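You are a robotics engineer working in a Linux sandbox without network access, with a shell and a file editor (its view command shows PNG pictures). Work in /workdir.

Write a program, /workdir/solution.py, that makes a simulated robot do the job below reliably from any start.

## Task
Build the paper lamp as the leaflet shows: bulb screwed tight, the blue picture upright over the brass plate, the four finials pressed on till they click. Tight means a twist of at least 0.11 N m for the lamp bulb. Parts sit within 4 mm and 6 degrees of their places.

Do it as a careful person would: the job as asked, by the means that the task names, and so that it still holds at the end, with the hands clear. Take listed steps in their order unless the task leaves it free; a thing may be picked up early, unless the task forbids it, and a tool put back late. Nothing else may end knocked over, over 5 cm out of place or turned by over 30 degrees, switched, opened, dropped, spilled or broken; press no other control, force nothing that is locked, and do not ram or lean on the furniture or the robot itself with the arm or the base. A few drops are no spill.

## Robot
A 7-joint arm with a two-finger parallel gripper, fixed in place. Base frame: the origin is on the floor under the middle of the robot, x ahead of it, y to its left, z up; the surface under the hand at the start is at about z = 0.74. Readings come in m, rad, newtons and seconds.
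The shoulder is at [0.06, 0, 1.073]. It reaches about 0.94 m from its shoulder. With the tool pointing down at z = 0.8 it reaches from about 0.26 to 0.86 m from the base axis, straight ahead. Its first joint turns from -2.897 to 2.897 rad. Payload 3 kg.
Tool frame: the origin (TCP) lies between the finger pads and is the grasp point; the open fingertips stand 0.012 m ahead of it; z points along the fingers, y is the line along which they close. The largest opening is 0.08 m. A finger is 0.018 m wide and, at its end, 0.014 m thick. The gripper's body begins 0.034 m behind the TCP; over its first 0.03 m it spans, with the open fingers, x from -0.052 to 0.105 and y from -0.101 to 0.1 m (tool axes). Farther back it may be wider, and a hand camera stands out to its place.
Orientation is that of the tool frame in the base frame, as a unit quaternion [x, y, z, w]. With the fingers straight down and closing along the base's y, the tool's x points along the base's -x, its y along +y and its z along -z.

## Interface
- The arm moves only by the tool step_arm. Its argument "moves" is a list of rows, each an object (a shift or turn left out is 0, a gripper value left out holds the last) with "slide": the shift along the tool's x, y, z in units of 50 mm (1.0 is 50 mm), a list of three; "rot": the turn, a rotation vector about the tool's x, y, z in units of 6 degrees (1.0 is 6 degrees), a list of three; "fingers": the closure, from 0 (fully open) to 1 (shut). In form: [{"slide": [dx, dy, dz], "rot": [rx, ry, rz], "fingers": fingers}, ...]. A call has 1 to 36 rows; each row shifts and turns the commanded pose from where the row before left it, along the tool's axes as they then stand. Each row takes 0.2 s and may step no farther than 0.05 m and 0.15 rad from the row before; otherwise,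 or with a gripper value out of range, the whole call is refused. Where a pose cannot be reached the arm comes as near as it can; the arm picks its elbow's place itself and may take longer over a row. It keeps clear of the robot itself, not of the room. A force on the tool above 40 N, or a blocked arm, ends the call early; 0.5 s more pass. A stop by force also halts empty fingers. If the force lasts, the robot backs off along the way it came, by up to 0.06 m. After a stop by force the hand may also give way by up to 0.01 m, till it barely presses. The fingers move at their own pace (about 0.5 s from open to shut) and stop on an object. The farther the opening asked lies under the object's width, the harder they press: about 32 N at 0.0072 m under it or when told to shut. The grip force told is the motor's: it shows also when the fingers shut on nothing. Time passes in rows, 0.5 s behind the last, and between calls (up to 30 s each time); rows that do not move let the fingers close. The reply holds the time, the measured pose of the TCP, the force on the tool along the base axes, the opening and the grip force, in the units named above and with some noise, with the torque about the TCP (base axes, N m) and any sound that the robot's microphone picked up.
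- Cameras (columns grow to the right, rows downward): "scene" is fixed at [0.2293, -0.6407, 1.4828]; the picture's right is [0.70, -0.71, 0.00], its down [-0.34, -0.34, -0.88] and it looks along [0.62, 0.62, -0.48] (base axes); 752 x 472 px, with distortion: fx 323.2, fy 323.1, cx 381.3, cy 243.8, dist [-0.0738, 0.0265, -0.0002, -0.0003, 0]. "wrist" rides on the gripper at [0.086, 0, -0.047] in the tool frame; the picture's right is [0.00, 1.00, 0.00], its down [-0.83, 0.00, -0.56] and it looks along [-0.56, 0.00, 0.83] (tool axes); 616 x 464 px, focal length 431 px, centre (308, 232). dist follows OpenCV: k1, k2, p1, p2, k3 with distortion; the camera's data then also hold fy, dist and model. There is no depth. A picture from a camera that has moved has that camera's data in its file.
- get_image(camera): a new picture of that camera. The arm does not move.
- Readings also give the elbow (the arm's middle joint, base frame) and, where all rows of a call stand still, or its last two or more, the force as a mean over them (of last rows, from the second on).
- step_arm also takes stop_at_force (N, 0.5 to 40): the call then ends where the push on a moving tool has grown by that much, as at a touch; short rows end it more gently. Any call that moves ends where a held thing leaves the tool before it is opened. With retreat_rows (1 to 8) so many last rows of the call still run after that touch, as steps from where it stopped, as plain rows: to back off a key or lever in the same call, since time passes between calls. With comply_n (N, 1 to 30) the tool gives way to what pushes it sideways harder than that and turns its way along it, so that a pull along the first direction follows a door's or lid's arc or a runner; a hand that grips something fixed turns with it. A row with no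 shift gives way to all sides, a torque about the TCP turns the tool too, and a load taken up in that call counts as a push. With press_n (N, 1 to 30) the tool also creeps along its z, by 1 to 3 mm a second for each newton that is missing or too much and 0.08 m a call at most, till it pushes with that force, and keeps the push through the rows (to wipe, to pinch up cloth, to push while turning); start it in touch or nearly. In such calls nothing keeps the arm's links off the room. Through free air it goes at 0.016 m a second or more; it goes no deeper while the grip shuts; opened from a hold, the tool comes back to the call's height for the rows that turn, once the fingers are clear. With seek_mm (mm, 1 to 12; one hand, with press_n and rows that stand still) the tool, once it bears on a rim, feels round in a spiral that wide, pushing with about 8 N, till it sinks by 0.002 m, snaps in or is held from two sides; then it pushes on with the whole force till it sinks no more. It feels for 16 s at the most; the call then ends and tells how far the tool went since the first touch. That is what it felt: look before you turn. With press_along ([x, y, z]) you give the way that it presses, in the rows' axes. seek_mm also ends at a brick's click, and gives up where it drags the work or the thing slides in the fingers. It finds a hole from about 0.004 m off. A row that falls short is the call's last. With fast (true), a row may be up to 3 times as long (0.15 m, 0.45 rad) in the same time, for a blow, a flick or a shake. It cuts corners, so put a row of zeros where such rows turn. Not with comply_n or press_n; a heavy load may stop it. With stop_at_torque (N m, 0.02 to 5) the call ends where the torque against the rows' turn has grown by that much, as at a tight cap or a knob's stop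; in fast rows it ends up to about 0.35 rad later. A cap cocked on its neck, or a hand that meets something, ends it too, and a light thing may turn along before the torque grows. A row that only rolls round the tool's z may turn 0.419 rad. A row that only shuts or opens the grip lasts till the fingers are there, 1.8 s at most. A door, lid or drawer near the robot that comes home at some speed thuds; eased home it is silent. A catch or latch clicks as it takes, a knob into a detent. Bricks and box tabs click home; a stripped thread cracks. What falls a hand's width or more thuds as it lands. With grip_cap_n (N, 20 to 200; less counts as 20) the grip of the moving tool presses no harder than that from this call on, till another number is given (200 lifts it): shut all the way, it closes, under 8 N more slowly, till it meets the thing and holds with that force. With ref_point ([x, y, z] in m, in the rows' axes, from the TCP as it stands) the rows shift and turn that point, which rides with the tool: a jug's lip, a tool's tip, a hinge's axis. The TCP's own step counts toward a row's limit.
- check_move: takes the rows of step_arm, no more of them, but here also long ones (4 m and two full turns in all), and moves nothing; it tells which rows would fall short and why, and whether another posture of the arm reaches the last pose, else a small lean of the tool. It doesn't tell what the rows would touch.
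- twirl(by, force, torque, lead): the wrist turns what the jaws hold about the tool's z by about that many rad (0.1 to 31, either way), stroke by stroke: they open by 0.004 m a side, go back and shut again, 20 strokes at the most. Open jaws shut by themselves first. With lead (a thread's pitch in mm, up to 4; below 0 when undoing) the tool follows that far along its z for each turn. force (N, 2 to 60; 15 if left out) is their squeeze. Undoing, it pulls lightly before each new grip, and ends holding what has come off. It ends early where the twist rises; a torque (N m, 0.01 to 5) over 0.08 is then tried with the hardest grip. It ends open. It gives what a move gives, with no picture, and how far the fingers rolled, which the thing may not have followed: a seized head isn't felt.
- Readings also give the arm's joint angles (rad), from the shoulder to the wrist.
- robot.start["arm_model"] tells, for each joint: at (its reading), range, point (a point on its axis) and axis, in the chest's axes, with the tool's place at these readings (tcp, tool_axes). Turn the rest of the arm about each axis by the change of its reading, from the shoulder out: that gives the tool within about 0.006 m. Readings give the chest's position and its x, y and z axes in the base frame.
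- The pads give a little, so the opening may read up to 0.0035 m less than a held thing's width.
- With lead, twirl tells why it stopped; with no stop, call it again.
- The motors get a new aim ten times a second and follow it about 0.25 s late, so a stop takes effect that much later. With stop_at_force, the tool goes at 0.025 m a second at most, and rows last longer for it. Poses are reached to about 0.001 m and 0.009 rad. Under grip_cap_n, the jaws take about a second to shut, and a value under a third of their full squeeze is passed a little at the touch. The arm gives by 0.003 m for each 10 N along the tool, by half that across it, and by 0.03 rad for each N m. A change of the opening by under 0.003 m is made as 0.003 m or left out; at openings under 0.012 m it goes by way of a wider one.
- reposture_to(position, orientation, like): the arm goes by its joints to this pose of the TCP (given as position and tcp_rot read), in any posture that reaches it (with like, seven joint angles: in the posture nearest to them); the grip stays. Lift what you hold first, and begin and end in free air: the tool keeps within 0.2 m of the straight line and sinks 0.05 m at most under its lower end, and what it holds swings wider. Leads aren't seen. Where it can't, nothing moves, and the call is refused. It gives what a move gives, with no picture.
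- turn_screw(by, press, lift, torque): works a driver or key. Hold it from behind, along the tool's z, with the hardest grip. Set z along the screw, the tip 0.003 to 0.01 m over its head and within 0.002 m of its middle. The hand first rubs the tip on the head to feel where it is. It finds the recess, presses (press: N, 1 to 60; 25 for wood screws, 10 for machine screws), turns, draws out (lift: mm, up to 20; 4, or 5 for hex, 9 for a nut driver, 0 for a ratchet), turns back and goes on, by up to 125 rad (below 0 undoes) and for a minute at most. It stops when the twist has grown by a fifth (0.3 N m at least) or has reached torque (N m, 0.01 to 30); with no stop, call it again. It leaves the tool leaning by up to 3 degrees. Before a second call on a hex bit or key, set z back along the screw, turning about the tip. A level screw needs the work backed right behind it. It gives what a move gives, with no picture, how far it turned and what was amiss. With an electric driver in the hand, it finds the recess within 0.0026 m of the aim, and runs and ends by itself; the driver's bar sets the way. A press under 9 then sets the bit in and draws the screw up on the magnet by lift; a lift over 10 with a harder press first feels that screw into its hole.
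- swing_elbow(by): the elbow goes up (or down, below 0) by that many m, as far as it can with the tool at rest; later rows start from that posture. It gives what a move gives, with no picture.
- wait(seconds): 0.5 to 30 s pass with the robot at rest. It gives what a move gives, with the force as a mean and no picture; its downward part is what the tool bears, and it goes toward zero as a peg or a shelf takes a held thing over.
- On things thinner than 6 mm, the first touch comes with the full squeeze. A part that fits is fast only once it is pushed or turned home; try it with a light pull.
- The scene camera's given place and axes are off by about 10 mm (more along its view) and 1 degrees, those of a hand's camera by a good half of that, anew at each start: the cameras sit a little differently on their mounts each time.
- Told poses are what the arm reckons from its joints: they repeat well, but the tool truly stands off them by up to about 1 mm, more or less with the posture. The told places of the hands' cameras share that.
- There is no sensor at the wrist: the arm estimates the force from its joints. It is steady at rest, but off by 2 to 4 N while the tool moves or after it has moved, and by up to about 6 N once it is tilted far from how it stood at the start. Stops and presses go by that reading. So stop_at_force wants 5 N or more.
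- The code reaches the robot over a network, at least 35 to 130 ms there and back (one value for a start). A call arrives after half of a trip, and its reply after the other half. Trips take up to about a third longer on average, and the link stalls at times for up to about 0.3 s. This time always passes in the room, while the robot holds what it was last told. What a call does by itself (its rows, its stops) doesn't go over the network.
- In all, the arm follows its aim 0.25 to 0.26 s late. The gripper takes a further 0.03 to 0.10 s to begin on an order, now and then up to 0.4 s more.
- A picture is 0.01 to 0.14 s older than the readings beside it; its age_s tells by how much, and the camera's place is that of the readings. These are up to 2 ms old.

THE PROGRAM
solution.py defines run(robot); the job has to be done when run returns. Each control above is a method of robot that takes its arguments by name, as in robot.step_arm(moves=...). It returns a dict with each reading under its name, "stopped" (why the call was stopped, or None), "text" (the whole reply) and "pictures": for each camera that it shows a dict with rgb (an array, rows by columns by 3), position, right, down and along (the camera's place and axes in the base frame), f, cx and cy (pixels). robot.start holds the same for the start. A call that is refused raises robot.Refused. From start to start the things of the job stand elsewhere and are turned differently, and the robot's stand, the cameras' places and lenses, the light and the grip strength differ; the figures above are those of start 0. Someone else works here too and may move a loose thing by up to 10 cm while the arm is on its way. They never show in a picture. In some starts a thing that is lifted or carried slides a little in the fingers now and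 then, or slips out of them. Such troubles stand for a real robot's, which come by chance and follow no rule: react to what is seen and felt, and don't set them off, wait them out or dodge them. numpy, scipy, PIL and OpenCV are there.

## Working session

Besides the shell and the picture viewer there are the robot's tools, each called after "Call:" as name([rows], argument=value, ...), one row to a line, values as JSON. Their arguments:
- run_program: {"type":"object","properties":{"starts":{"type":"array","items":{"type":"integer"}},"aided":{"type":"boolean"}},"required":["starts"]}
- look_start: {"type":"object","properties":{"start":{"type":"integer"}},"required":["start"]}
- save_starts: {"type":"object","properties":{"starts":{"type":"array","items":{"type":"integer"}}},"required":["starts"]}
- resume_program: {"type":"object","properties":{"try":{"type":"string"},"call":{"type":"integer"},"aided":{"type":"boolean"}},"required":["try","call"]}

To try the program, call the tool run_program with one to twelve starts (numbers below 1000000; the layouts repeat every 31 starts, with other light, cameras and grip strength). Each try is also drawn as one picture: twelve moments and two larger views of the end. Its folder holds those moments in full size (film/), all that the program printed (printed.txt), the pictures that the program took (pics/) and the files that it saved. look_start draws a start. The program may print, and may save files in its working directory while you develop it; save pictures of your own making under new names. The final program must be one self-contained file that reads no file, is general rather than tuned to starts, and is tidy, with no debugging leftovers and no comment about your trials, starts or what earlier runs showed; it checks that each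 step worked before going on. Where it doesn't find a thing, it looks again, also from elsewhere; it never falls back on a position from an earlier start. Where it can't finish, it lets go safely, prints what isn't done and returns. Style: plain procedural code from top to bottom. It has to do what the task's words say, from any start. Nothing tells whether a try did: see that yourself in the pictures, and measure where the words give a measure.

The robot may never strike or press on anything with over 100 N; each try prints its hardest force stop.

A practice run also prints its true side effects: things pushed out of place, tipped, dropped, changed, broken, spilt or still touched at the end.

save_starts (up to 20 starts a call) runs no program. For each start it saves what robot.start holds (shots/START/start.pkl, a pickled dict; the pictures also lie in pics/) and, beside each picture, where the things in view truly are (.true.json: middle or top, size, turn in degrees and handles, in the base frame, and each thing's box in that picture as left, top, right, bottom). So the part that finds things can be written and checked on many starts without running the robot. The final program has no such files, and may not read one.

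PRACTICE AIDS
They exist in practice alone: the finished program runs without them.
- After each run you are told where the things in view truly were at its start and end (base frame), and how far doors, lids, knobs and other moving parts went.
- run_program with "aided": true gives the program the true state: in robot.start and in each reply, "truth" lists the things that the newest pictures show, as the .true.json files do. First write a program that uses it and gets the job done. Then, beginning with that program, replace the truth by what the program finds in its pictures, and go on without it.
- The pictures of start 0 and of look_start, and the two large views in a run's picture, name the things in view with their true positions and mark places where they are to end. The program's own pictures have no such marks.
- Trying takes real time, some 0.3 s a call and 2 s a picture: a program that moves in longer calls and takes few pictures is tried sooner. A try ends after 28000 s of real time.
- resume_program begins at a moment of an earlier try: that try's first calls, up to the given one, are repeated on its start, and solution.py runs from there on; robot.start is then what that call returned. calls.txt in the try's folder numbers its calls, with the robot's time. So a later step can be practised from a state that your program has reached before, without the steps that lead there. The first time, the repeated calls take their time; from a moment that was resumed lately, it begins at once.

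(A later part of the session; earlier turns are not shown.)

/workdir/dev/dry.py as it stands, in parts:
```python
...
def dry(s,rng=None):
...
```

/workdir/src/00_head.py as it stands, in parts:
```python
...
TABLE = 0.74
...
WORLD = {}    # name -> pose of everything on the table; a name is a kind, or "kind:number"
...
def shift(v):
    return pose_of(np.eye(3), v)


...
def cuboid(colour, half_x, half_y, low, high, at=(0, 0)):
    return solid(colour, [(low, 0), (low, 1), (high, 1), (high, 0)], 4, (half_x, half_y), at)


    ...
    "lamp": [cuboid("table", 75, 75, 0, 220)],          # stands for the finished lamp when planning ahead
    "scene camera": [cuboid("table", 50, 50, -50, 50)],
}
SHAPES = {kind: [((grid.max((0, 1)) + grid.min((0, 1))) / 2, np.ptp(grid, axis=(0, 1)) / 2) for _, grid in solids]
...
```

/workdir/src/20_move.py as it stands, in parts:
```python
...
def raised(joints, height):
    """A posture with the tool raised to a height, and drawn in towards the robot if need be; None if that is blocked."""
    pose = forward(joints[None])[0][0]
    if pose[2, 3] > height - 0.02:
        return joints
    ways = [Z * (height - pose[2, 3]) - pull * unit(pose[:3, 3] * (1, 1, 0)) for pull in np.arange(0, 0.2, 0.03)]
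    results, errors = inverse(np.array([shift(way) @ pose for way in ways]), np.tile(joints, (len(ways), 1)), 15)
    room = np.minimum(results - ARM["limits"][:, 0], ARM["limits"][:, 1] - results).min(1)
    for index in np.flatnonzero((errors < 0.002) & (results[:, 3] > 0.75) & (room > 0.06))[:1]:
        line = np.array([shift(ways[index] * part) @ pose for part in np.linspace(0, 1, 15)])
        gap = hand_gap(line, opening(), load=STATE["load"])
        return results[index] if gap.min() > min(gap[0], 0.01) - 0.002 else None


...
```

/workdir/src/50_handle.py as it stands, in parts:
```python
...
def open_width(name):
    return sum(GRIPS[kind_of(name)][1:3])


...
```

```bash
cd /workdir; cat src/50_handle.py src/60_job.py
```

```text
# ---------------------------------------------------------------- taking and putting

# How each kind is held: the height of the grip on its axis, its width there, the room for the open
# fingers, and the turns about its axis and the pitches (degrees) that the hand may take.
GRIPS = {
    "base": (0.0155, 0.032, 0.02, range(0, 360, 30), (0, 15, 30)),
    "bulb": (0.047, 0.038, 0.018, (0, 180), (25, 35, 45, 55, 65, 75, 85)),
    "post": (0.155, 0.02, 0.016, (0, 90, 180, 270), (0, 15, 30, 45)),
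    "panel": (0.152, 0.005, 0.025, (0, 180), (0, 10, 20)),
    "frame": (0.052, 0.014, 0.026, (0, 180), (0, 15, 30)),
    "finial": (0.013, 0.018, 0.016, (0, 180), (0, 15, 45, 60, 75, 90, 105)),
}
# How far each kind goes down from its first touch of the lamp to its seat.
DEPTHS = {"bulb": 0.011, "post": 0.016, "panel": 0.16, "frame": 0.023, "finial": 0.011}
LOOSE = 0.002     # how high a finial stays on its peg until it is pressed
# For things that lie: the height of their middle on the axis, how far from it the middle of their length is, and that length.
LYING = {"finial": (0.015, 0.002, 0.0335), "bulb": (0.047, -0.014, 0.065)}


def open_width(name):
    return sum(GRIPS[kind_of(name)][1:3])


def clear_of_table(name, grip, width):
    """A grip, raised as far as the tips of the open fingers need."""
    tool = WORLD[name] @ grip
    lowest = apply(tool, np.c_[CORNERS * (0.009, width / 2 + 0.014), np.full(4, 0.012)])[:, 2].min()
    return invert(WORLD[name]) @ shift(Z * max(TABLE + 0.002 - lowest, 0)) @ tool


def grips_for(name):
    """The tool poses, in a part's own axes, by which it can be taken and set in its seat."""
    height, _, _, spins, pitches = GRIPS[kind_of(name)]
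    pitches = np.unique([pitches, np.negative(pitches)]) * DEG
    heights = np.maximum(height, 0.0035 + 0.012 * np.abs(np.cos(pitches)) + 0.009 * np.abs(np.sin(pitches)))
    if kind_of(name) == "finial" and WORLD[name][2, 2] > 0.9:
        spins, heights = range(0, 360, 45), heights + 0.001
    grips = [from_above(Z * height, spin * DEG, pitch) for spin in spins for pitch, height in zip(pitches, heights)]
    return [clear_of_table(name, grip, open_width(name)) for grip in grips if (WORLD[name] @ grip)[2, 2] < -0.3]


def middle_of(name):
    """A level pose in the middle of a lying finial or of the bulb's globe, heading along its axis."""
    pose = WORLD[name]
    return upright(*apply(pose, Z * LYING[kind_of(name)][0]), np.arctan2(pose[1, 2], pose[0, 2]))


def shifting_grips(name):
    """The ways to hold a lying finial or bulb if it only has to be moved: across it or end to end, each with its opening."""
    _, ahead, length = LYING[kind_of(name)]
    ways = ((0, (0, 25, -25, 180, 155, -155), open_width(name)), (ahead, (90, -90), min(length + GRIPS[kind_of(name)][2], 0.08)))
    return [([clear_of_table(name, invert(WORLD[name]) @ middle_of(name) @ from_above(X * along, yaw * DEG, pitch * DEG), width)
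              for yaw in yaws for pitch in (0, 20, -20, 40, -40)], width) for along, yaws, width in ways]


def take_path(tool):
    return [tool @ shift(-Z * 0.07), tool @ shift(-Z * 0.035), tool, shift(Z * 0.04) @ tool]


def put_path(tool, depth):
    return [shift(Z * (depth + 0.02)) @ tool, shift(Z * depth / 2) @ tool, tool, tool @ shift(-Z * 0.03), tool @ shift(-Z * 0.06)]


def leaning(tools):
    return np.arccos(np.clip([-tool[2, 2] for tool in tools], -1, 1))


def rate_takes(tools, width, skip):
    joints, cost = rate_paths([take_path(tool) for tool in tools], width, skip)
    return joints, cost + leaning(tools)


def rate_puts(tools, width, depth, skip):
    joints, cost = rate_paths([put_path(tool, depth) for tool in tools], width, skip)
    return joints, cost + 0.5 * leaning(tools)


def best_transfer(name, grips, width, goals, depth, penalties=0, skip=()):
    """The best way to bring a thing to one of some goals: its cost, the grip, the joints before it and the goal's index."""
    joints, take_cost = rate_takes([WORLD[name] @ grip for grip in grips], width, (name, *skip))
    cost = np.full((len(grips), len(goals)), np.inf)
    for index in np.flatnonzero(np.isfinite(take_cost)):
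        there, put_cost = rate_puts([goal @ grips[index] for goal in goals], width, depth, (name, *skip))
        cost[index] = take_cost[index] + put_cost + 0.1 * np.abs(there[:, 0] - joints[index, -1]).max(1) + penalties
    index, goal = np.unravel_index(cost.argmin(), cost.shape)
    return cost[index, goal], grips[index], joints[index, 0], goal


def take(name, grip, width, joints):
    """Goes to a thing, looks whether it is still there, grips it and lifts it."""
    planned = WORLD[name]
    fingers(width)
    travel(planned @ grip @ shift(-Z * 0.07), joints)
    if kind_of(name) in RESTS and planned[2, 3] < TABLE + 0.05:
        if not follow(name, [look()]):
            raise Trouble(f"the {kind_of(name)} is not where it was")
        if apart(planned, WORLD[name]) > 0.006 or angle_between(planned, WORLD[name]) > 12 * DEG:
            raise Trouble(f"the {kind_of(name)} has moved")
    tool = WORLD[name] @ grip
    slide(tool @ shift(-Z * 0.035))
    arrived = slide(tool, 0.005, stop_at_force=10) or slide(tool, 0.003, stop_at_force=10)
    if not arrived or abs(fingers(0) + 0.001 + GRIPS[kind_of(name)][2] - width) > 0.0035:
        fingers(width)
        slide(tool @ shift(-Z * 0.07))
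        raise Trouble(f"the fingers did not get hold of the {kind_of(name)}")
    held = invert(measured()) @ WORLD[name]
    held[1, 3] = invert(grip)[1, 3]
    STATE.update(load=(name, pose_of(invert(grip)[:3, :3], held[:3, 3])), width=opening(), open=width, home=WORLD.pop(name))
    nudge(Z * 0.04, 0.01)


def check_load(view):
    """Corrects the load's pose in the hand, which may slide and swing between the pads."""
    name, held = STATE["load"]
    tool = view["tool"]
    still = fit([view], name, tool @ held, (0.0002, 0.0002, 0.0002, 0.001, 0.001, 0.001), 0.0015, tool)
    moved = fit([view], name, tool @ held, (0.001, 0.0002, 0.001, 0.001, 0.02, 0.001), 0.006, tool)
    pose, share, _ = moved if moved[1] > still[1] + 0.1 else still
    if share > 0.5:
        STATE["load"] = view["load"] = name, invert(tool) @ pose


def tool_for(pose):
    return pose @ invert(STATE["load"][1])


def height_over(goal):
    return measured()[2, 3] - tool_for(goal)[2, 3]


def hover_over(goal, depth):
    joints = best_path([put_path(tool_for(goal), depth)], 0, opening())[1][0]
    travel(tool_for(shift(Z * (depth + 0.02)) @ goal), joints)


def press(force, rows, **options):
    """Presses the load down, eases off again and returns the robot's report."""
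    text = call("step_arm", moves=[{}] * rows, press_n=force, press_along=(-STATE["aim"][2, :3]).tolist(), **options)["text"]
    STATE["aim"] = measured()
    return text


def lower(goal, depth):
    """Lowers the load till it bears on something, feeling for the way in if that is too early. Returns how high it stays."""
    slide(tool_for(shift(Z * (depth + 0.008)) @ goal), 0.01)
    slide(tool_for(shift(Z * max(depth - 0.025, -0.008)) @ goal), 0.002, stop_at_force=6)
    if height_over(goal) > max(depth - 0.008, depth / 2) > 0.002:
        press(8, 5, seek_mm=5)
    for _ in range(3):
        rest = height_over(goal)
        if rest < 0.0025 and not STATE["reply"]["stopped"] or 0.0025 < rest < depth - 0.004:
            nudge(-Z * (rest + 0.008), 0.004 if rest > 0.02 else 0.002, stop_at_force=7)
        if height_over(goal) < 0.0025 or height_over(goal) > rest - 0.001:
            break
    return height_over(goal)


def let_go(pose):
    """Opens the fingers and draws them back, leaving the load at a pose."""
    name, STATE["load"] = STATE["load"][0], None
    WORLD.update(with_parts(name, pose))
    fingers(STATE["open"])
    slide(STATE["aim"] @ shift(-Z * 0.06), 0.015)


def put_down(goal):
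    """Sets the load on the table or back in its rack."""
    depth = 0 if kind_of(STATE["load"][0]) in RESTS else 0.022
    hover_over(goal, depth + 0.02)
    lower(goal, depth)
    let_go(goal)


def park(seat):
    """Leaves the finial in the hand loose on a peg, to be taken again from above."""
    check_load(look())
    hover_over(WORLD["base"] @ seat, DEPTHS["finial"])
    if not follow("base", [look()], 0.004):
        raise Trouble("the base is not where it was")
    goal = shift(Z * LOOSE) @ WORLD["base"] @ seat
    slide(tool_for(shift(Z * 0.012) @ goal), 0.01)
    slide(tool_for(shift(Z * 0.001) @ goal), 0.001, stop_at_force=5)
    let_go(goal)


def put_in(seat):
    """Sets the load in a seat of the lamp, going by the sight of both."""
    name = STATE["load"][0]
    depth = DEPTHS[kind_of(name)]
    check_load(look())
    for _ in range(3):
        hover_over(WORLD["base"] @ seat, depth)
        view = look()
        check_load(view)
        if not follow("base", [view], 0.004) and kind_of(name) != "frame":
            raise Trouble("the base is not where it was")
        rest = lower(WORLD["base"] @ seat, depth)
        seated = -0.007 < rest < min(depth / 2, 0.008)
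        if kind_of(name) == "finial":
            seated = rest > -0.007 and "snap" in STATE["reply"]["text"] + press(20, 10)
        if seated:
            BUILT[name] = seat
            return let_go(WORLD["base"] @ seat)
        nudge(Z * (depth + 0.02 - rest), 0.01)
    raise Trouble(f"the {kind_of(name)} does not go into its seat")


# ---------------------------------------------------------------- making room

def distances(points, names):
    """How far each point (..., 3) lies from the nearest of some things."""
    poses, halves = world_boxes([name for name in WORLD if name not in names])
    local = np.einsum("bji,...bj->...bi", poses[:, :3, :3], points[..., None, :] - poses[:, :3, 3])
    return np.linalg.norm(np.maximum(np.abs(local) - halves, 0), axis=-1).min(-1)


def places_near(pose, step):
    """Shifts of a pose to places among the things of the kit, where there surely is table; the shortest first."""
    ways = np.mgrid[-0.3:0.301:step, -0.3:0.301:step, :1].reshape(3, -1).T
    ways = ways[[cv2.pointPolygonTest(STATE["ground"], tuple(place), True) > 0.03 for place in ways[:, :2] + pose[:2, 3]]]
    return ways[np.argsort(np.linalg.norm(ways, axis=1))]


def loose_small():
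    return [name for name in ("bulb", *FINIALS) if name in WORLD and name not in BUILT]


def lamp_site():
    """The pose nearest to the base's at which the arm reaches all round the lamp and has room to work."""
    base = WORLD["base"]
    ways = np.vstack([np.zeros(3), places_near(base, 0.01)])
    centres = base[:3, 3] + ways
    slab = centres[:, None] + np.mgrid[-0.08:0.081:0.02, -0.08:0.081:0.02, -0.025:0].reshape(3, -1).T @ base[:3, :3].T
    radius, moved = np.linalg.norm(centres[:, :2], axis=1), np.linalg.norm(ways, axis=1)
    lacks = [radius - 0.73, 0.5 - radius, 0.225 - np.linalg.norm(centres - WORLD["frame"][:3, 3], axis=1),
             0.135 - distances(centres + Z * 0.1, names_of("post") + names_of("panel")),
             0.21 - distances(centres + Z * 0.18, ["leaflet"]),
             (moved > 0) * (0.012 - distances(slab, ["post rack", "panel rack", "block", "frame"]).min(1))]
    crowded = sum(distances(slab, [name]).min(1) < 0.012 for name in loose_small())
    cost = 10 * np.maximum(lacks, 0).sum(0) + moved + (moved > 0) * (0.02 + 0.05 * crowded)
    return shift(ways[cost.argmin()]) @ base


def shift_aside(name, wanted, gone=()):
    """Lays a finial or the bulb where the hand can take it by one of the wanted grips, once some things are gone.

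    Tells whether there was a way to do so.
    """
    middle, width, skip = middle_of(name), open_width(name), (name, *gone)
    ways = places_near(middle, 0.03)
    goals = np.array([shift(way) @ middle @ turn(Z * yaw) for way in ways for yaw in np.arange(12) * 30 * DEG])
    goals = goals @ invert(middle) @ WORLD[name]
    goals = goals[gaps(*boxes_of(SHAPES[kind_of(name)], goals), (name, "table")).min(1) > 0.02]
    goals = goals[np.max([hand_gap(goals @ grip, width, (*skip, "table")) for grip in wanted], 0) > 0.015]
    if not len(goals):
        return False
    goals = goals[np.linspace(0, len(goals) - 1, min(len(goals), 100)).astype(int)]
    cost = np.min([rate_takes(goals @ grip, width, skip)[1] for grip in wanted], 0)
    cost += np.linalg.norm(goals[:, :3, 3] - middle[:3, 3], axis=1)
    order = np.argsort(cost)[:40]
    for grips, width in shifting_grips(name):
        best, grip, joints, index = best_transfer(name, grips, width, goals[order], 0.02, cost[order], ["lamp"])
        if np.isfinite(best):
            WORLD.pop("lamp", None)
            take(name, grip, width, joints)
            put_down(goals[order[index]])
            return True
    return False


def clear_site(site):
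    """Moves the small things that are where the base is to go, or that the hand could not get at beside the lamp."""
    gone = ["base", "frame", "bulb", *names_of("post"), *names_of("panel")]
    for name in loose_small():
        WORLD["lamp"] = site @ shift(-Z * 0.033)
        covered = apart(site, WORLD["base"]) > 0.004 and distances(middle_of(name)[:3, 3], ["lamp"]) < 0.035
        free = min(rate_takes([WORLD[name] @ grip for grip in grips], width, (name, *gone))[1].min()
                   for grips, width in shifting_grips(name))
        if covered or name != "bulb" and free > 1.8:
            shift_aside(name, sorted(grips_for(name), key=lambda grip: (WORLD[name] @ grip)[2, 2])[:6], gone * (name != "bulb"))
        WORLD.pop("lamp", None)


def make_room(attempt):
    site = lamp_site()
    clear_site(site)
    if apart(site, WORLD["base"]) > 0.004:
        cost, grip, joints, _ = best_transfer("base", grips_for("base"), open_width("base"), [site], 0.02)
        if np.isinf(cost):
            raise Trouble("the hand cannot get at the base")
        take("base", grip, open_width("base"), joints)
        put_down(site)
        if not follow("base", look_at(site[:3, 3], np.pi, 75 * DEG, 0.38), 0.012):
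            raise Trouble("the base is not where it was put")
        clear_site(WORLD["base"])


# ---------------------------------------------------------------- building

def at_hand(names):
    names = [name for name in names if name in WORLD and name not in BUILT]
    if not names:
        raise Trouble("a part is not to be seen")
    return names


def fetch(names, seats):
    """Takes the handiest of some parts for the handiest of some seats, and returns that seat; None if there is no way."""
    goals = [WORLD["base"] @ seat for seat in seats]
    plans = [(*best_transfer(name, grips_for(name), open_width(name), goals, DEPTHS[kind_of(name)]), name) for name in at_hand(names)]
    cost, grip, joints, index, name = min(plans, key=lambda plan: plan[0])
    if np.isfinite(cost):
        take(name, grip, open_width(name), joints)
        return seats[index]


def seat_cost(name, grip, seats):
    return rate_puts([WORLD["base"] @ seat @ grip for seat in seats], open_width(name), DEPTHS[kind_of(name)], [name])[1].min()


def lay_ready(names, seats):
    """Lays one of some finials, or the bulb, so that it can be taken by a grip that serves one of the seats."""
    for name in at_hand(names):
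        wanted = [grip for grip in grips_for(name) if (WORLD[name] @ grip)[2, 2] < -0.6 and np.isfinite(seat_cost(name, grip, seats))]
        if wanted and shift_aside(name, wanted):
            return
    raise Trouble(f"the hand cannot get at the {kind_of(names[0])}")


def mount(names, seats):
    seat = fetch(names, seats)
    if seat is None and names == ["bulb"]:
        lay_ready(names, seats)
        seat = fetch(names, seats)
    if seat is None:
        raise Trouble(f"the hand has no way to bring the {kind_of(names[0])} to its seat")
    put_in(seat)


def mount_finial(seats, other_seats):
    """A finial lies, so the hand comes to its peg from the side; where it cannot, it changes its grip on another peg."""
    for _ in range(3):
        parked = [name for name in at_hand(FINIALS) if WORLD[name][2, 3] > TABLE + 0.1]
        seat = fetch(parked or FINIALS, seats)
        if seat is not None:
            return put_in(seat)
        seat = fetch(FINIALS, other_seats) if other_seats and not parked else None
        if seat is not None:
            park(seat)
        else:
            lay_ready(FINIALS, seats + other_seats)
    raise Trouble("the hand has no way to bring the finial to its peg")


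def tighten_bulb():
    def above(yaw):
        return from_above(apply(WORLD["bulb"], Z * 0.047), yaw)

    yaws = np.arange(12) * 30 * DEG
    index, joints = best_path([take_path(above(yaw)) for yaw in yaws], 0, open_width("bulb"), ["bulb"])
    fingers(open_width("bulb"))
    travel(take_path(above(yaws[index]))[0], joints[0])
    if not follow("base", [look()], 0.004):
        raise Trouble("the base is not where it was")
    start = above(yaws[index])
    slide(start, 0.005, stop_at_force=10)
    for _ in range(4):
        tight = "rose to the torque" in call("twirl", by=25, force=15, torque=0.2, lead=3)["text"]
        if tight:
            break
    STATE["aim"] = measured()
    sunk = start[2, 3] - measured()[2, 3]
    BUILT["bulb"] = shift(Z * 0.001) if tight else shift(-Z * sunk) @ BUILT["bulb"]
    WORLD.update(with_parts("base", WORLD["base"]))
    fingers(0.06)
    nudge(Z * 0.07)
    if not tight:
        raise Trouble("the bulb does not get tight")


def far_first(seats):
    return sorted(seats, key=lambda seat: -np.linalg.norm((WORLD["base"] @ seat)[:2, 3]))


def spun(seat, count):
    return [seat @ turn(Z * 2 * np.pi * index / count) for index in range(count)]


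def recover(attempt):
    """Puts back what the hand holds, and looks for the loose things again."""
    if STATE["load"]:
        put_down(STATE["home"])
    if "ground" in STATE and "unseen" not in WORLD:
        look_again(attempt)


def persist(step, *arguments):
    """Does a step; after trouble it recovers and tries again."""
    for attempt in range(5):
        try:
            if attempt:
                recover(attempt)
            return step(*arguments) if arguments or step is tighten_bulb else step(attempt)
        except Trouble as trouble:
            print(f"Trouble: {trouble}.")
    raise Trouble("giving up")


def build():
    persist(take_stock)
    persist(make_room)
    persist(mount, ["bulb"], spun(shift(Z * 0.01), 18))
    persist(tighten_bulb)
    corners = [turn(Z * side * QUARTER) @ shift((-0.06, -0.06, 0)) for side in range(4)]
    sides = [turn(Z * side * QUARTER) @ shift((0, -0.06, 0)) for side in range(4)]
    for seat in far_first(corners):
        persist(mount, names_of("post"), [seat])
    lattices = [name for name in names_of("panel") if name != STATE["picture"]]
    for seat in far_first(sides[1:]):
        persist(mount, lattices, [seat])
    persist(mount, [STATE["picture"]], sides[:1])
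    persist(mount, ["frame"], spun(shift(Z * 0.16), 2))
    sideways = [from_above(Z * 0.013, 0, pitch) for pitch in (QUARTER, -QUARTER)]
    pegs = sorted((spun(shift(Z * 0.172) @ corner, 16) for corner in far_first(corners)),
                  key=lambda seats: -min(seat_cost("finial", grip, seats) for grip in sideways))
    for index, seats in enumerate(pegs):
        persist(mount_finial, seats, sum(pegs[index + 1:], []))


def run(robot):
    STATE.update(robot=robot, reply=robot.start, load=None)
    STATE["aim"] = measured()
    load_arm(robot.start)
    CAMERA.update(mount=invert(measured()) @ camera_pose(robot.start["pictures"]["wrist"]), error=np.eye(4))
    WORLD.update({"table": shift(Z * TABLE), "scene camera": shift(robot.start["pictures"]["scene"]["position"])})
    try:
        build()
        print("The lamp is built.")
    except Trouble:
        print("Not done.")
    look_at(apply(WORLD["base"], Z * 0.1), np.pi, 50 * DEG, 0.4)
```

```bash
cd /workdir; cat dev/log.py dev/dry.py dev/dryall.sh dev/t8.py dev/off.py
```

```text
# ---- dev logging (appended after src)
import pickle, time, builtins, json
np.set_printoptions(precision=2, suppress=True, linewidth=220)
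_LOG=open('log.txt','w')
def L(*a):
    builtins.print('%6.1f'%STATE['reply']['clock'],*a,file=_LOG); _LOG.flush()
def print(*a):
    L('PRINT',*a); builtins.print('%.0f'%STATE['reply']['clock'],*a)
_STD=('clock','position','tcp_rot','contact_force','ft_torque','grip_width','grasp_force','joint angles','elbow','chest position','chest axes','mean force',"joints allow a turn about the tool's z of")
_N=[0]; _TR={}
_KIND={'paper lamp base':'base','lamp post':'post','white lattice panel':'panel','blue picture panel':'panel','lamp top frame':'frame','lamp bulb':'bulb','brass finial':'finial'}
_MID={'base':-0.006,'post':0.0835,'panel':0.079,'frame':0.029,'bulb':0.033,'finial':0.016}
def _truth(r):
    T=r.get('truth') or []
    return T['things'] if isinstance(T,dict) else T
class _Robot:
    def __init__(s,r): s.r=r; s.start=r.start; s.Refused=r.Refused
    def __getattr__(s,k):
        def f(**a):
            _N[0]+=1; r=getattr(s.r,k)(**a)
            if k=='get_image':
                r['read']={k:v for k,v in STATE['reply'].items() if k not in('pictures',)}; r['state']=dict(WORLD=dict(WORLD),BUILT=dict(BUILT),CAMERA=dict(CAMERA),load=STATE['load'])
                pickle.dump(r,open('v%03d.pkl'%_N[0],'wb')); _TR['now']=_truth(r); L('  #%d picture'%_N[0])
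            elif k!='wait':
                x=[l[:75] for l in r['text'].split('\n') if l.split(':')[0] not in _STD and l.strip() and not l.startswith('truth')]
                o={q:v for q,v in a.items() if q not in('moves','position','orientation','like','press_along')}
                L('  #%d'%_N[0],k[:4],o or '',np.array(r['position'])*1000,'F',np.array(r['contact_force']).round(0),'g %.1f'%(r['grip_width']*1000),x or '')
            return r
        return f
def _vs(name,pose):
    k=kind_of(name); T=[t for t in _TR.get('now',[]) if _KIND.get(t['name'])==k]
    if not T: return ''
    m=apply(pose,Z*_MID[k]); t=min(T,key=lambda t:np.linalg.norm(m-t['centre']))
    return 'est-true %s dyaw %.1f tilt est %.1f true %s'%((m-t['centre'])*1000,wrap(yaw_of(pose)-t['yaw']*DEG)/DEG,np.arccos(min(pose[2,2],1))/DEG,t['tilt'])
def _wrap(fn,before=None,after=None):
    f=globals()[fn]
    def g(*a,**k):
        if before: before(*a,**k)
        r=f(*a,**k)
        if after: after(r,*a,**k)
        return r
    globals()[fn]=g
_F=[]
_wrap('fit',after=lambda r,*a,**k:_F.append((round(float(r[1]),2),int(r[2]))))
_wrap('follow',after=lambda r,n,v,*a:L('follow',n,r,_F[-1],_vs(n,WORLD[n]) if len(v)==1 else ''))
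_wrap('search',before=lambda *a:_F.clear(),after=lambda r,n,v:L('search',n,r,sorted(_F)[::-1][:3],WORLD[n][:3,3]*1000 if r else ''))
def _cl0(v): _TR['held']=STATE['load'][1]; _F.clear()
def _cl1(r,v):
    d=STATE['load'][1]@invert(_TR['held']); L('load',STATE['load'][0],_F,'change',d[:3,3]*1000,Rotation.from_matrix(d[:3,:3]).as_rotvec()/DEG,_vs(STATE['load'][0],v['tool']@STATE['load'][1]))
_wrap('check_load',_cl0,_cl1)
_wrap('take',before=lambda n,g,w,j:L('TAKE',n,'at',WORLD[n][:3,3]*1000,'lean %.0f'%(np.arccos(min(1,-(WORLD[n]@g)[2,2]))/DEG),'w',w))
_wrap('lower',after=lambda r,*a:L('lower rest %.1f'%(r*1000)))
_wrap('put_down',before=lambda g:L('PUT DOWN',g[:3,3]*1000))
_wrap('turn_to_match',after=lambda r,n,s,p:L('match',n,np.array(s),r))
_wrap('lamp_site',after=lambda r:L('SITE',r[:3,3]*1000,'from',WORLD['base'][:3,3]*1000))
_wrap('take_stock',after=lambda r,*a:pickle.dump(dict(WORLD=dict(WORLD),ground=STATE['ground'],picture=STATE['picture'],start={k:v for k,v in STATE['robot'].start.items() if k!='pictures'},reply={k:v for k,v in STATE['reply'].items() if k!='pictures'},CAMERA=dict(CAMERA)),open('stock.pk','wb')))
_run=run
def run(robot):
    t=time.time(); _run(_Robot(robot)); L('real',time.time()-t)
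# kinematic dry run of the planner on the 31 layouts
exec(open('/workdir/dev/off.py').read())
import json,os,builtins
np.set_printoptions(precision=3)
class Rb:
    class Refused(Exception): pass
    def __init__(s,st): s.q=np.array(st['joint angles']); s.w=0.08; s.obj=0; s.P=forward(s.q[None])[0][0]; s.bad=0
    def r(s,text=''): return {'position':s.P[:3,3],'tcp_rot':Rotation.from_matrix(s.P[:3,:3]).as_quat(),'grip_width':s.w,'joint angles':s.q,'stopped':None,'text':text,'clock':0}
    def wait(s,**k): return s.r()
    def twirl(s,**k): return s.r('rose to the torque')
    def reposture_to(s,position,orientation,like): s.q=np.array(like); s.P=pose_of(Rotation.from_quat(orientation).as_matrix(),position); return s.r()
    def step_arm(s,moves,**k):
        for m in moves:
            s.P=s.P@shift(np.array(m.get('slide',(0,0,0)))*0.05)@turn(np.array(m.get('rot',(0,0,0)))*6*DEG)
            if 'fingers' in m: s.w=max(0.08*(1-m['fingers']),s.obj if m['fingers']==1 else 0)
        q,e=inverse(s.P[None],s.q[None],15); s.q=q[0]
        if e[0]>0.002: OUT.append('IK!')
        return s.r('snap')
OUT=[]
def print(*a):
    OUT.append(' '.join(map(str,a)).replace('Trouble: the hand has no way to bring the','NOWAY'))
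    if sum('.' in o for o in OUT)>1: raise Trouble('x')
look=lambda:{}; follow=lambda *a:True; check_load=lambda v:None; look_again=lambda a:None
def lower(goal,depth): slide(tool_for(goal)); return 0
_take=take
def take(n,g,w,j):
    STATE['robot'].obj=w-GRIPS[kind_of(n)][2]-0.001; OUT.append('%s%s/%.0f'%(n[0]+n[1]+n[-1],'E' if w>open_width(n)+0.001 else '',np.arccos(min(1,-(WORLD[n]@g)[2,2]))/DEG)); _take(n,g,w,j)
_pd=put_down
def put_down(g): OUT.append('->%.0f'%(apart(g,STATE['home'])*1000)); _pd(g)
_pk=park
def park(g): OUT.append('park'); _pk(g)
LEAF=json.load(open('/workdir/dev/leaf.json')) if os.path.exists('/workdir/dev/leaf.json') else {}
def layout(s):
    T={}
    for c in('scene','wrist'):
        for t in json.load(open(f'/workdir/shots/{s}/pics/000_{c}.true.json'))['things']: T[tuple(t['centre'])]=t
    T=list(T.values()); W={}; k=0
    for t in T:
        c=t['centre']; n=t['name']; a=t['yaw']*DEG
        if n=='paper lamp base': W['base']=upright(c[0],c[1],0.773,a)
        if n=='lamp top frame': W['frame']=upright(c[0],c[1],0.74,a)
        if n=='lamp post' and abs(a)<0.1: x,y=c[0],c[1]-0.365
        if n=='brass finial': W['finial:%d'%k]=upright(*c,a)@turn(Y*QUARTER)@shift(-Z*0.016); k+=1
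        if n=='lamp bulb': W['bulb']=upright(c[0],c[1],0.7555,LEAF.get('b%d'%s,(s*97)%360)*DEG)@turn(Y*75*DEG)@shift(-Z*0.033)
    W.update(with_parts('post rack',upright(x,y+0.29,0.764,0))); W.update(with_parts('panel rack',upright(x-0.06,y-0.27,0.768,-QUARTER))); W['block']=upright(x-0.22,y-0.15,0.764,0)
    far=max(p[0,3]+(0.1 if n=='base' else 0.03) for n,p in W.items() if abs(p[1,3]-y)<0.25)
    l=LEAF.get(str(s),(max(x+0.12,far+0.01),y,-90)); W['leaflet']=upright(l[0],l[1],0.74,l[2]*DEG)@turn(-X*27*DEG)
    return W
def dry(s,rng=None):
    st=pickle.load(open(f'/workdir/shots/{s}/start.pkl','rb')); load_arm(st); WORLD.clear(); BUILT.clear(); STATE.clear(); OUT.clear()
    rb=Rb(st); STATE.update(robot=rb,reply=rb.r(),load=None,aim=rb.P,picture='panel:0'); CAMERA.update(mount=MOUNT,error=np.eye(4))
    WORLD.update({"table": shift(Z * TABLE), "scene camera": shift(st["pictures"]["scene"]["position"])})
    f=f'/workdir/dev/stock/{s}.pk'
    if os.path.exists(f): d=pickle.load(open(f,'rb')); WORLD.update(d['WORLD']); STATE['picture']=d['picture']
    else: WORLD.update(layout(s))
    if rng is not None: rng(s)
    STATE["ground"] = ground_covered()
    global take_stock; take_stock=lambda *a:None; t=time.time()
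    try: build(); ok='ok'
    except Trouble: ok='FAILED'
    builtins.print(s,ok,'%.0fs'%(time.time()-t),' '.join(o for o in OUT if not(o[:2] in('po','pa','fr') and '/' in o and int(o.split('/')[1])<16))[:420],flush=True)
if __name__=='__main__':
    for s in map(int,sys.argv[1:]): dry(s)
export OMP_NUM_THREADS=1 OPENBLAS_NUM_THREADS=1; cd /workdir
(python3 dev/dry.py $(seq 0 2 30) > /tmp/d0.txt 2>&1 &  python3 dev/dry.py $(seq 1 2 30) > /tmp/d1.txt 2>&1; wait); cat /tmp/d0.txt /tmp/d1.txt | sort -n
__name__='x'
exec(open('/workdir/dev/dry.py').read())
P=builtins.print; np.set_printoptions(precision=2)
_route=route
def route(a,b):
    try: return _route(a,b)
    except Trouble:
        P('ROUTE',STATE['load'] and STATE['load'][0],a,b,forward(np.array([a,b]))[0][:,:3,3].ravel(),'ends %.3f %.3f'%(sweep_gap(a,a)[0],sweep_gap(b,b)[0]))
        for h in (0.98,1.1,1.22):
            ra,rb=raised(a,h),raised(b,h); P('  ',h,ra,rb,sweep_gap(ra,rb).min().round(3) if ra is not None and rb is not None else '')
        raise SystemExit
_lr=lay_ready
def lay_ready(names,seats):
  try: _lr(names,seats)
  except Trouble:
    name=at_hand(names)[0]; grips=grips_for(name); goals=[WORLD['base']@s for s in seats[:18]]; P(name,WORLD[name][:3,3],round(yaw_of(middle_of(name))/DEG),'goal',goals[0][:3,3],'base',WORLD['base'][:3,3],round(yaw_of(WORLD['base'])/DEG),'leaf',WORLD['leaflet'][:3,3],'prack',WORLD['panel rack'][:2,3])
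    P('  shifting',[rate_takes([WORLD[name]@g for g in G],w,[name])[1].min() for G,w in shifting_grips(name)])
    for g in grips:
        if g[2,0]<0: continue
        T=np.array([put_path(goal@g,DEPTHS[kind_of(name)]) for goal in goals])
        gap=hand_gap(T.reshape(-1,4,4),open_width(name),[name]).reshape(len(goals),-1).min(1); q,c=postures(T); ag=arm_gap(q.reshape(-1,7),[name]).reshape(len(goals),-1).min(1)
        P('  pitch %3.0f'%(np.arccos(-g[2,2])/DEG),' '.join('%3.0f'%(a*1000)+('.' if np.isinf(b) else 'a' if k<0.003 else '#') for a,b,k in zip(gap,c,ag)))
    raise SystemExit
for s in map(int,sys.argv[1:]):
    P('==',s)
    try: dry(s)
    except SystemExit: pass
# offline harness: exec the sources, replay pickled pictures
import glob,pickle,time,sys
for f in sorted(glob.glob('/workdir/src/*.py')): exec(compile(open(f).read(),f,'exec'))
np.set_printoptions(precision=4, suppress=True, linewidth=200)
class Fake:
    def get_image(s,camera): return s.d
    def wait(s,seconds): return s.d['read']
FAKE=Fake()
_s=pickle.load(open('/workdir/shots/0/start.pkl','rb')); STATE['reply']=_s; MOUNT=invert(measured())@camera_pose(_s['pictures']['wrist']); load_arm(_s)
def lv(f,load=None):
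    FAKE.d=pickle.load(open(f,'rb')); CAMERA.setdefault('mount',MOUNT); STATE.update(robot=FAKE,reply=FAKE.d['read'],load=load); v=look(); v['rgb']=FAKE.d['pictures']['wrist']['rgb']; return v
def draw(v,things,sc=2,crop=None):
    im=cv2.resize(np.ascontiguousarray(v['rgb'][:,:,::-1]),None,fx=sc,fy=sc,interpolation=cv2.INTER_CUBIC)
    for n,p in things:
        P,N,C,L=outline(v,with_parts(n,p))
        if not len(P): continue
        px=project(v,P); o,s=find_edges(v,px,N,C,2.5)
        for q,a,b in zip(px,o,s): cv2.circle(im,tuple(int(a) for a in np.round(((q+0.5)*sc-0.5)*4)),4,(0,255,0) if b*ramp(abs(a),2,1)>0.5 else (0,0,255),-1,cv2.LINE_AA,2)
    if crop is not None:
        c=(project(v,crop[0])*sc).astype(int); h=crop[1]; im=cv2.copyMakeBorder(im,h,h,h,h,0); c=np.clip(c,0,np.array(im.shape[1::-1])-2*h); im=im[c[1]:c[1]+2*h,c[0]:c[0]+2*h]
    return im
def tile(ims,cols,out='/tmp/m1.png'):
    ims=list(ims)
    while len(ims)%cols: ims.append(ims[0]*0)
    cv2.imwrite(out,np.vstack([np.hstack(ims[i:i+cols]) for i in range(0,len(ims),cols)]))
```

View /workdir/runs/017_start49/pics/004_wrist.png

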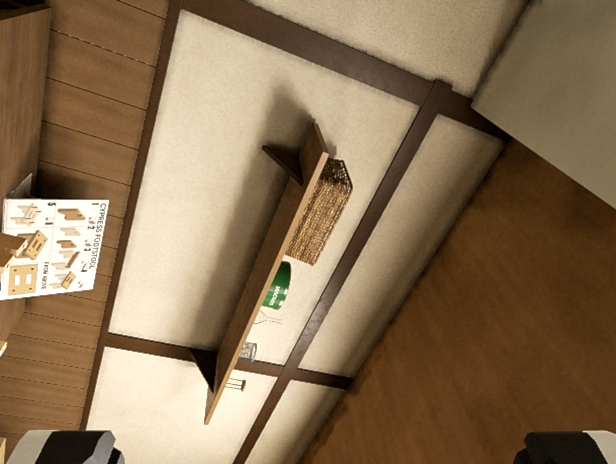

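```bash
cd /workdir; python3 - <<'E'
import re
def sub(f,a,b):
    s=open(f).read(); assert a in s,(f,a); open(f,'w').write(s.replace(a,b))
sub('src/00_head.py','''    "scene camera": [cuboid("table", 50, 50, -50, 50)],\n''','')
sub('src/60_job.py','''    WORLD.update({"table": shift(Z * TABLE), "scene camera": shift(robot.start["pictures"]["scene"]["position"])})\n''','''    WORLD["table"] = shift(Z * TABLE)\n''')
sub('dev/dry.py''','''WORLD.update({"table": shift(Z * TABLE), "scene camera": shift(st["pictures"]["scene"]["position"])})''','WORLD["table"]=shift(Z*TABLE)')
sub('src/20_move.py','gap.min() > min(gap[0], 0.01) - 0.002','gap.min() > min(gap[0] - 0.001, 0.001)')
sub('src/50_handle.py','''(0, (0, 25, -25, 180, 155, -155), open_width(name))''','''(0, (0, 25, -25, 180, 155, -155), open_width(name))''')
E
cat src/*.py dev/log.py > solution.py; (timeout 500 bash dev/dryall.sh > /tmp/dry.txt 2>&1 &) ; sleep 1; echo
```

```text
(no output)
```

Call:
run_program(starts=[156], aided=true)

```text
start 156: the program ran to its end; ended at 764 s after 404 calls; force stops 0; side effects: none; picture: runs/018_start156/film.png
truly, at the start (base frame, m): paper lamp base middle [0.729, -0.036, 0.767], turned -73.0 degrees; lamp post middle [0.8, 0.415, 0.847], turned 0.0 degrees; lamp post middle [0.8, 0.365, 0.847], turned -90.0 degrees; lamp post middle [0.8, 0.315, 0.847], turned 90.0 degrees; lamp post middle [0.8, 0.265, 0.847], turned 180.0 degrees; white lattice panel middle [0.813, -0.22, 0.825], turned -90.0 degrees; white lattice panel middle [0.763, -0.22, 0.825], turned -90.0 degrees; white lattice panel middle [0.717, -0.22, 0.825], turned -90.0 degrees; blue picture panel middle [0.663, -0.22, 0.825], turned -90.0 degrees; lamp top frame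 middle [0.678, 0.466, 0.769], turned -74.0 degrees; lamp bulb middle [0.574, 0.203, 0.755], turned 163.0 degrees; brass finial middle [0.717, 0.186, 0.749], turned -13.0 degrees; brass finial middle [0.586, 0.278, 0.749], turned 26.0 degrees; brass finial middle [0.558, 0.01, 0.749], turned -64.0 degrees; brass finial middle [0.619, 0.115, 0.749], turned 31.0 degrees
truly, at the end (base frame, m): paper lamp base middle [0.73, -0.025, 0.767], turned -66.0 degrees; lamp post middle [0.651, 0.006, 0.858], turned -66.0 degrees; lamp post middle [0.76, 0.055, 0.857], turned -156.0 degrees; lamp post middle [0.7, -0.103, 0.857], turned 24.0 degrees; lamp post middle [0.809, -0.054, 0.857], turned 114.0 degrees; white lattice panel middle [0.755, -0.078, 0.853], turned 24.0 degrees; white lattice panel middle [0.785, 0.001, 0.853], turned 114.0 degrees; white lattice panel middle [0.705, 0.03, 0.853], turned -156.0 degrees; blue picture panel middle [0.675, -0.048, 0.853], turned -66.0 degrees; lamp top frame middle [0.73, -0.024, 0.963], turned -66.0 degrees; brass finial middle [0.651, 0.006, 0.962], turned 149.0 degrees; brass finial middle [0.81, -0.054, 0.962], turned 43.0 degrees; brass finial middle [0.76, 0.055, 0.962], turned 110.0 degrees; brass finial middle [0.7, -0.103, 0.962], turned -140.0 degrees
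695 Trouble: the finial has moved.
758 The lamp is built.
```

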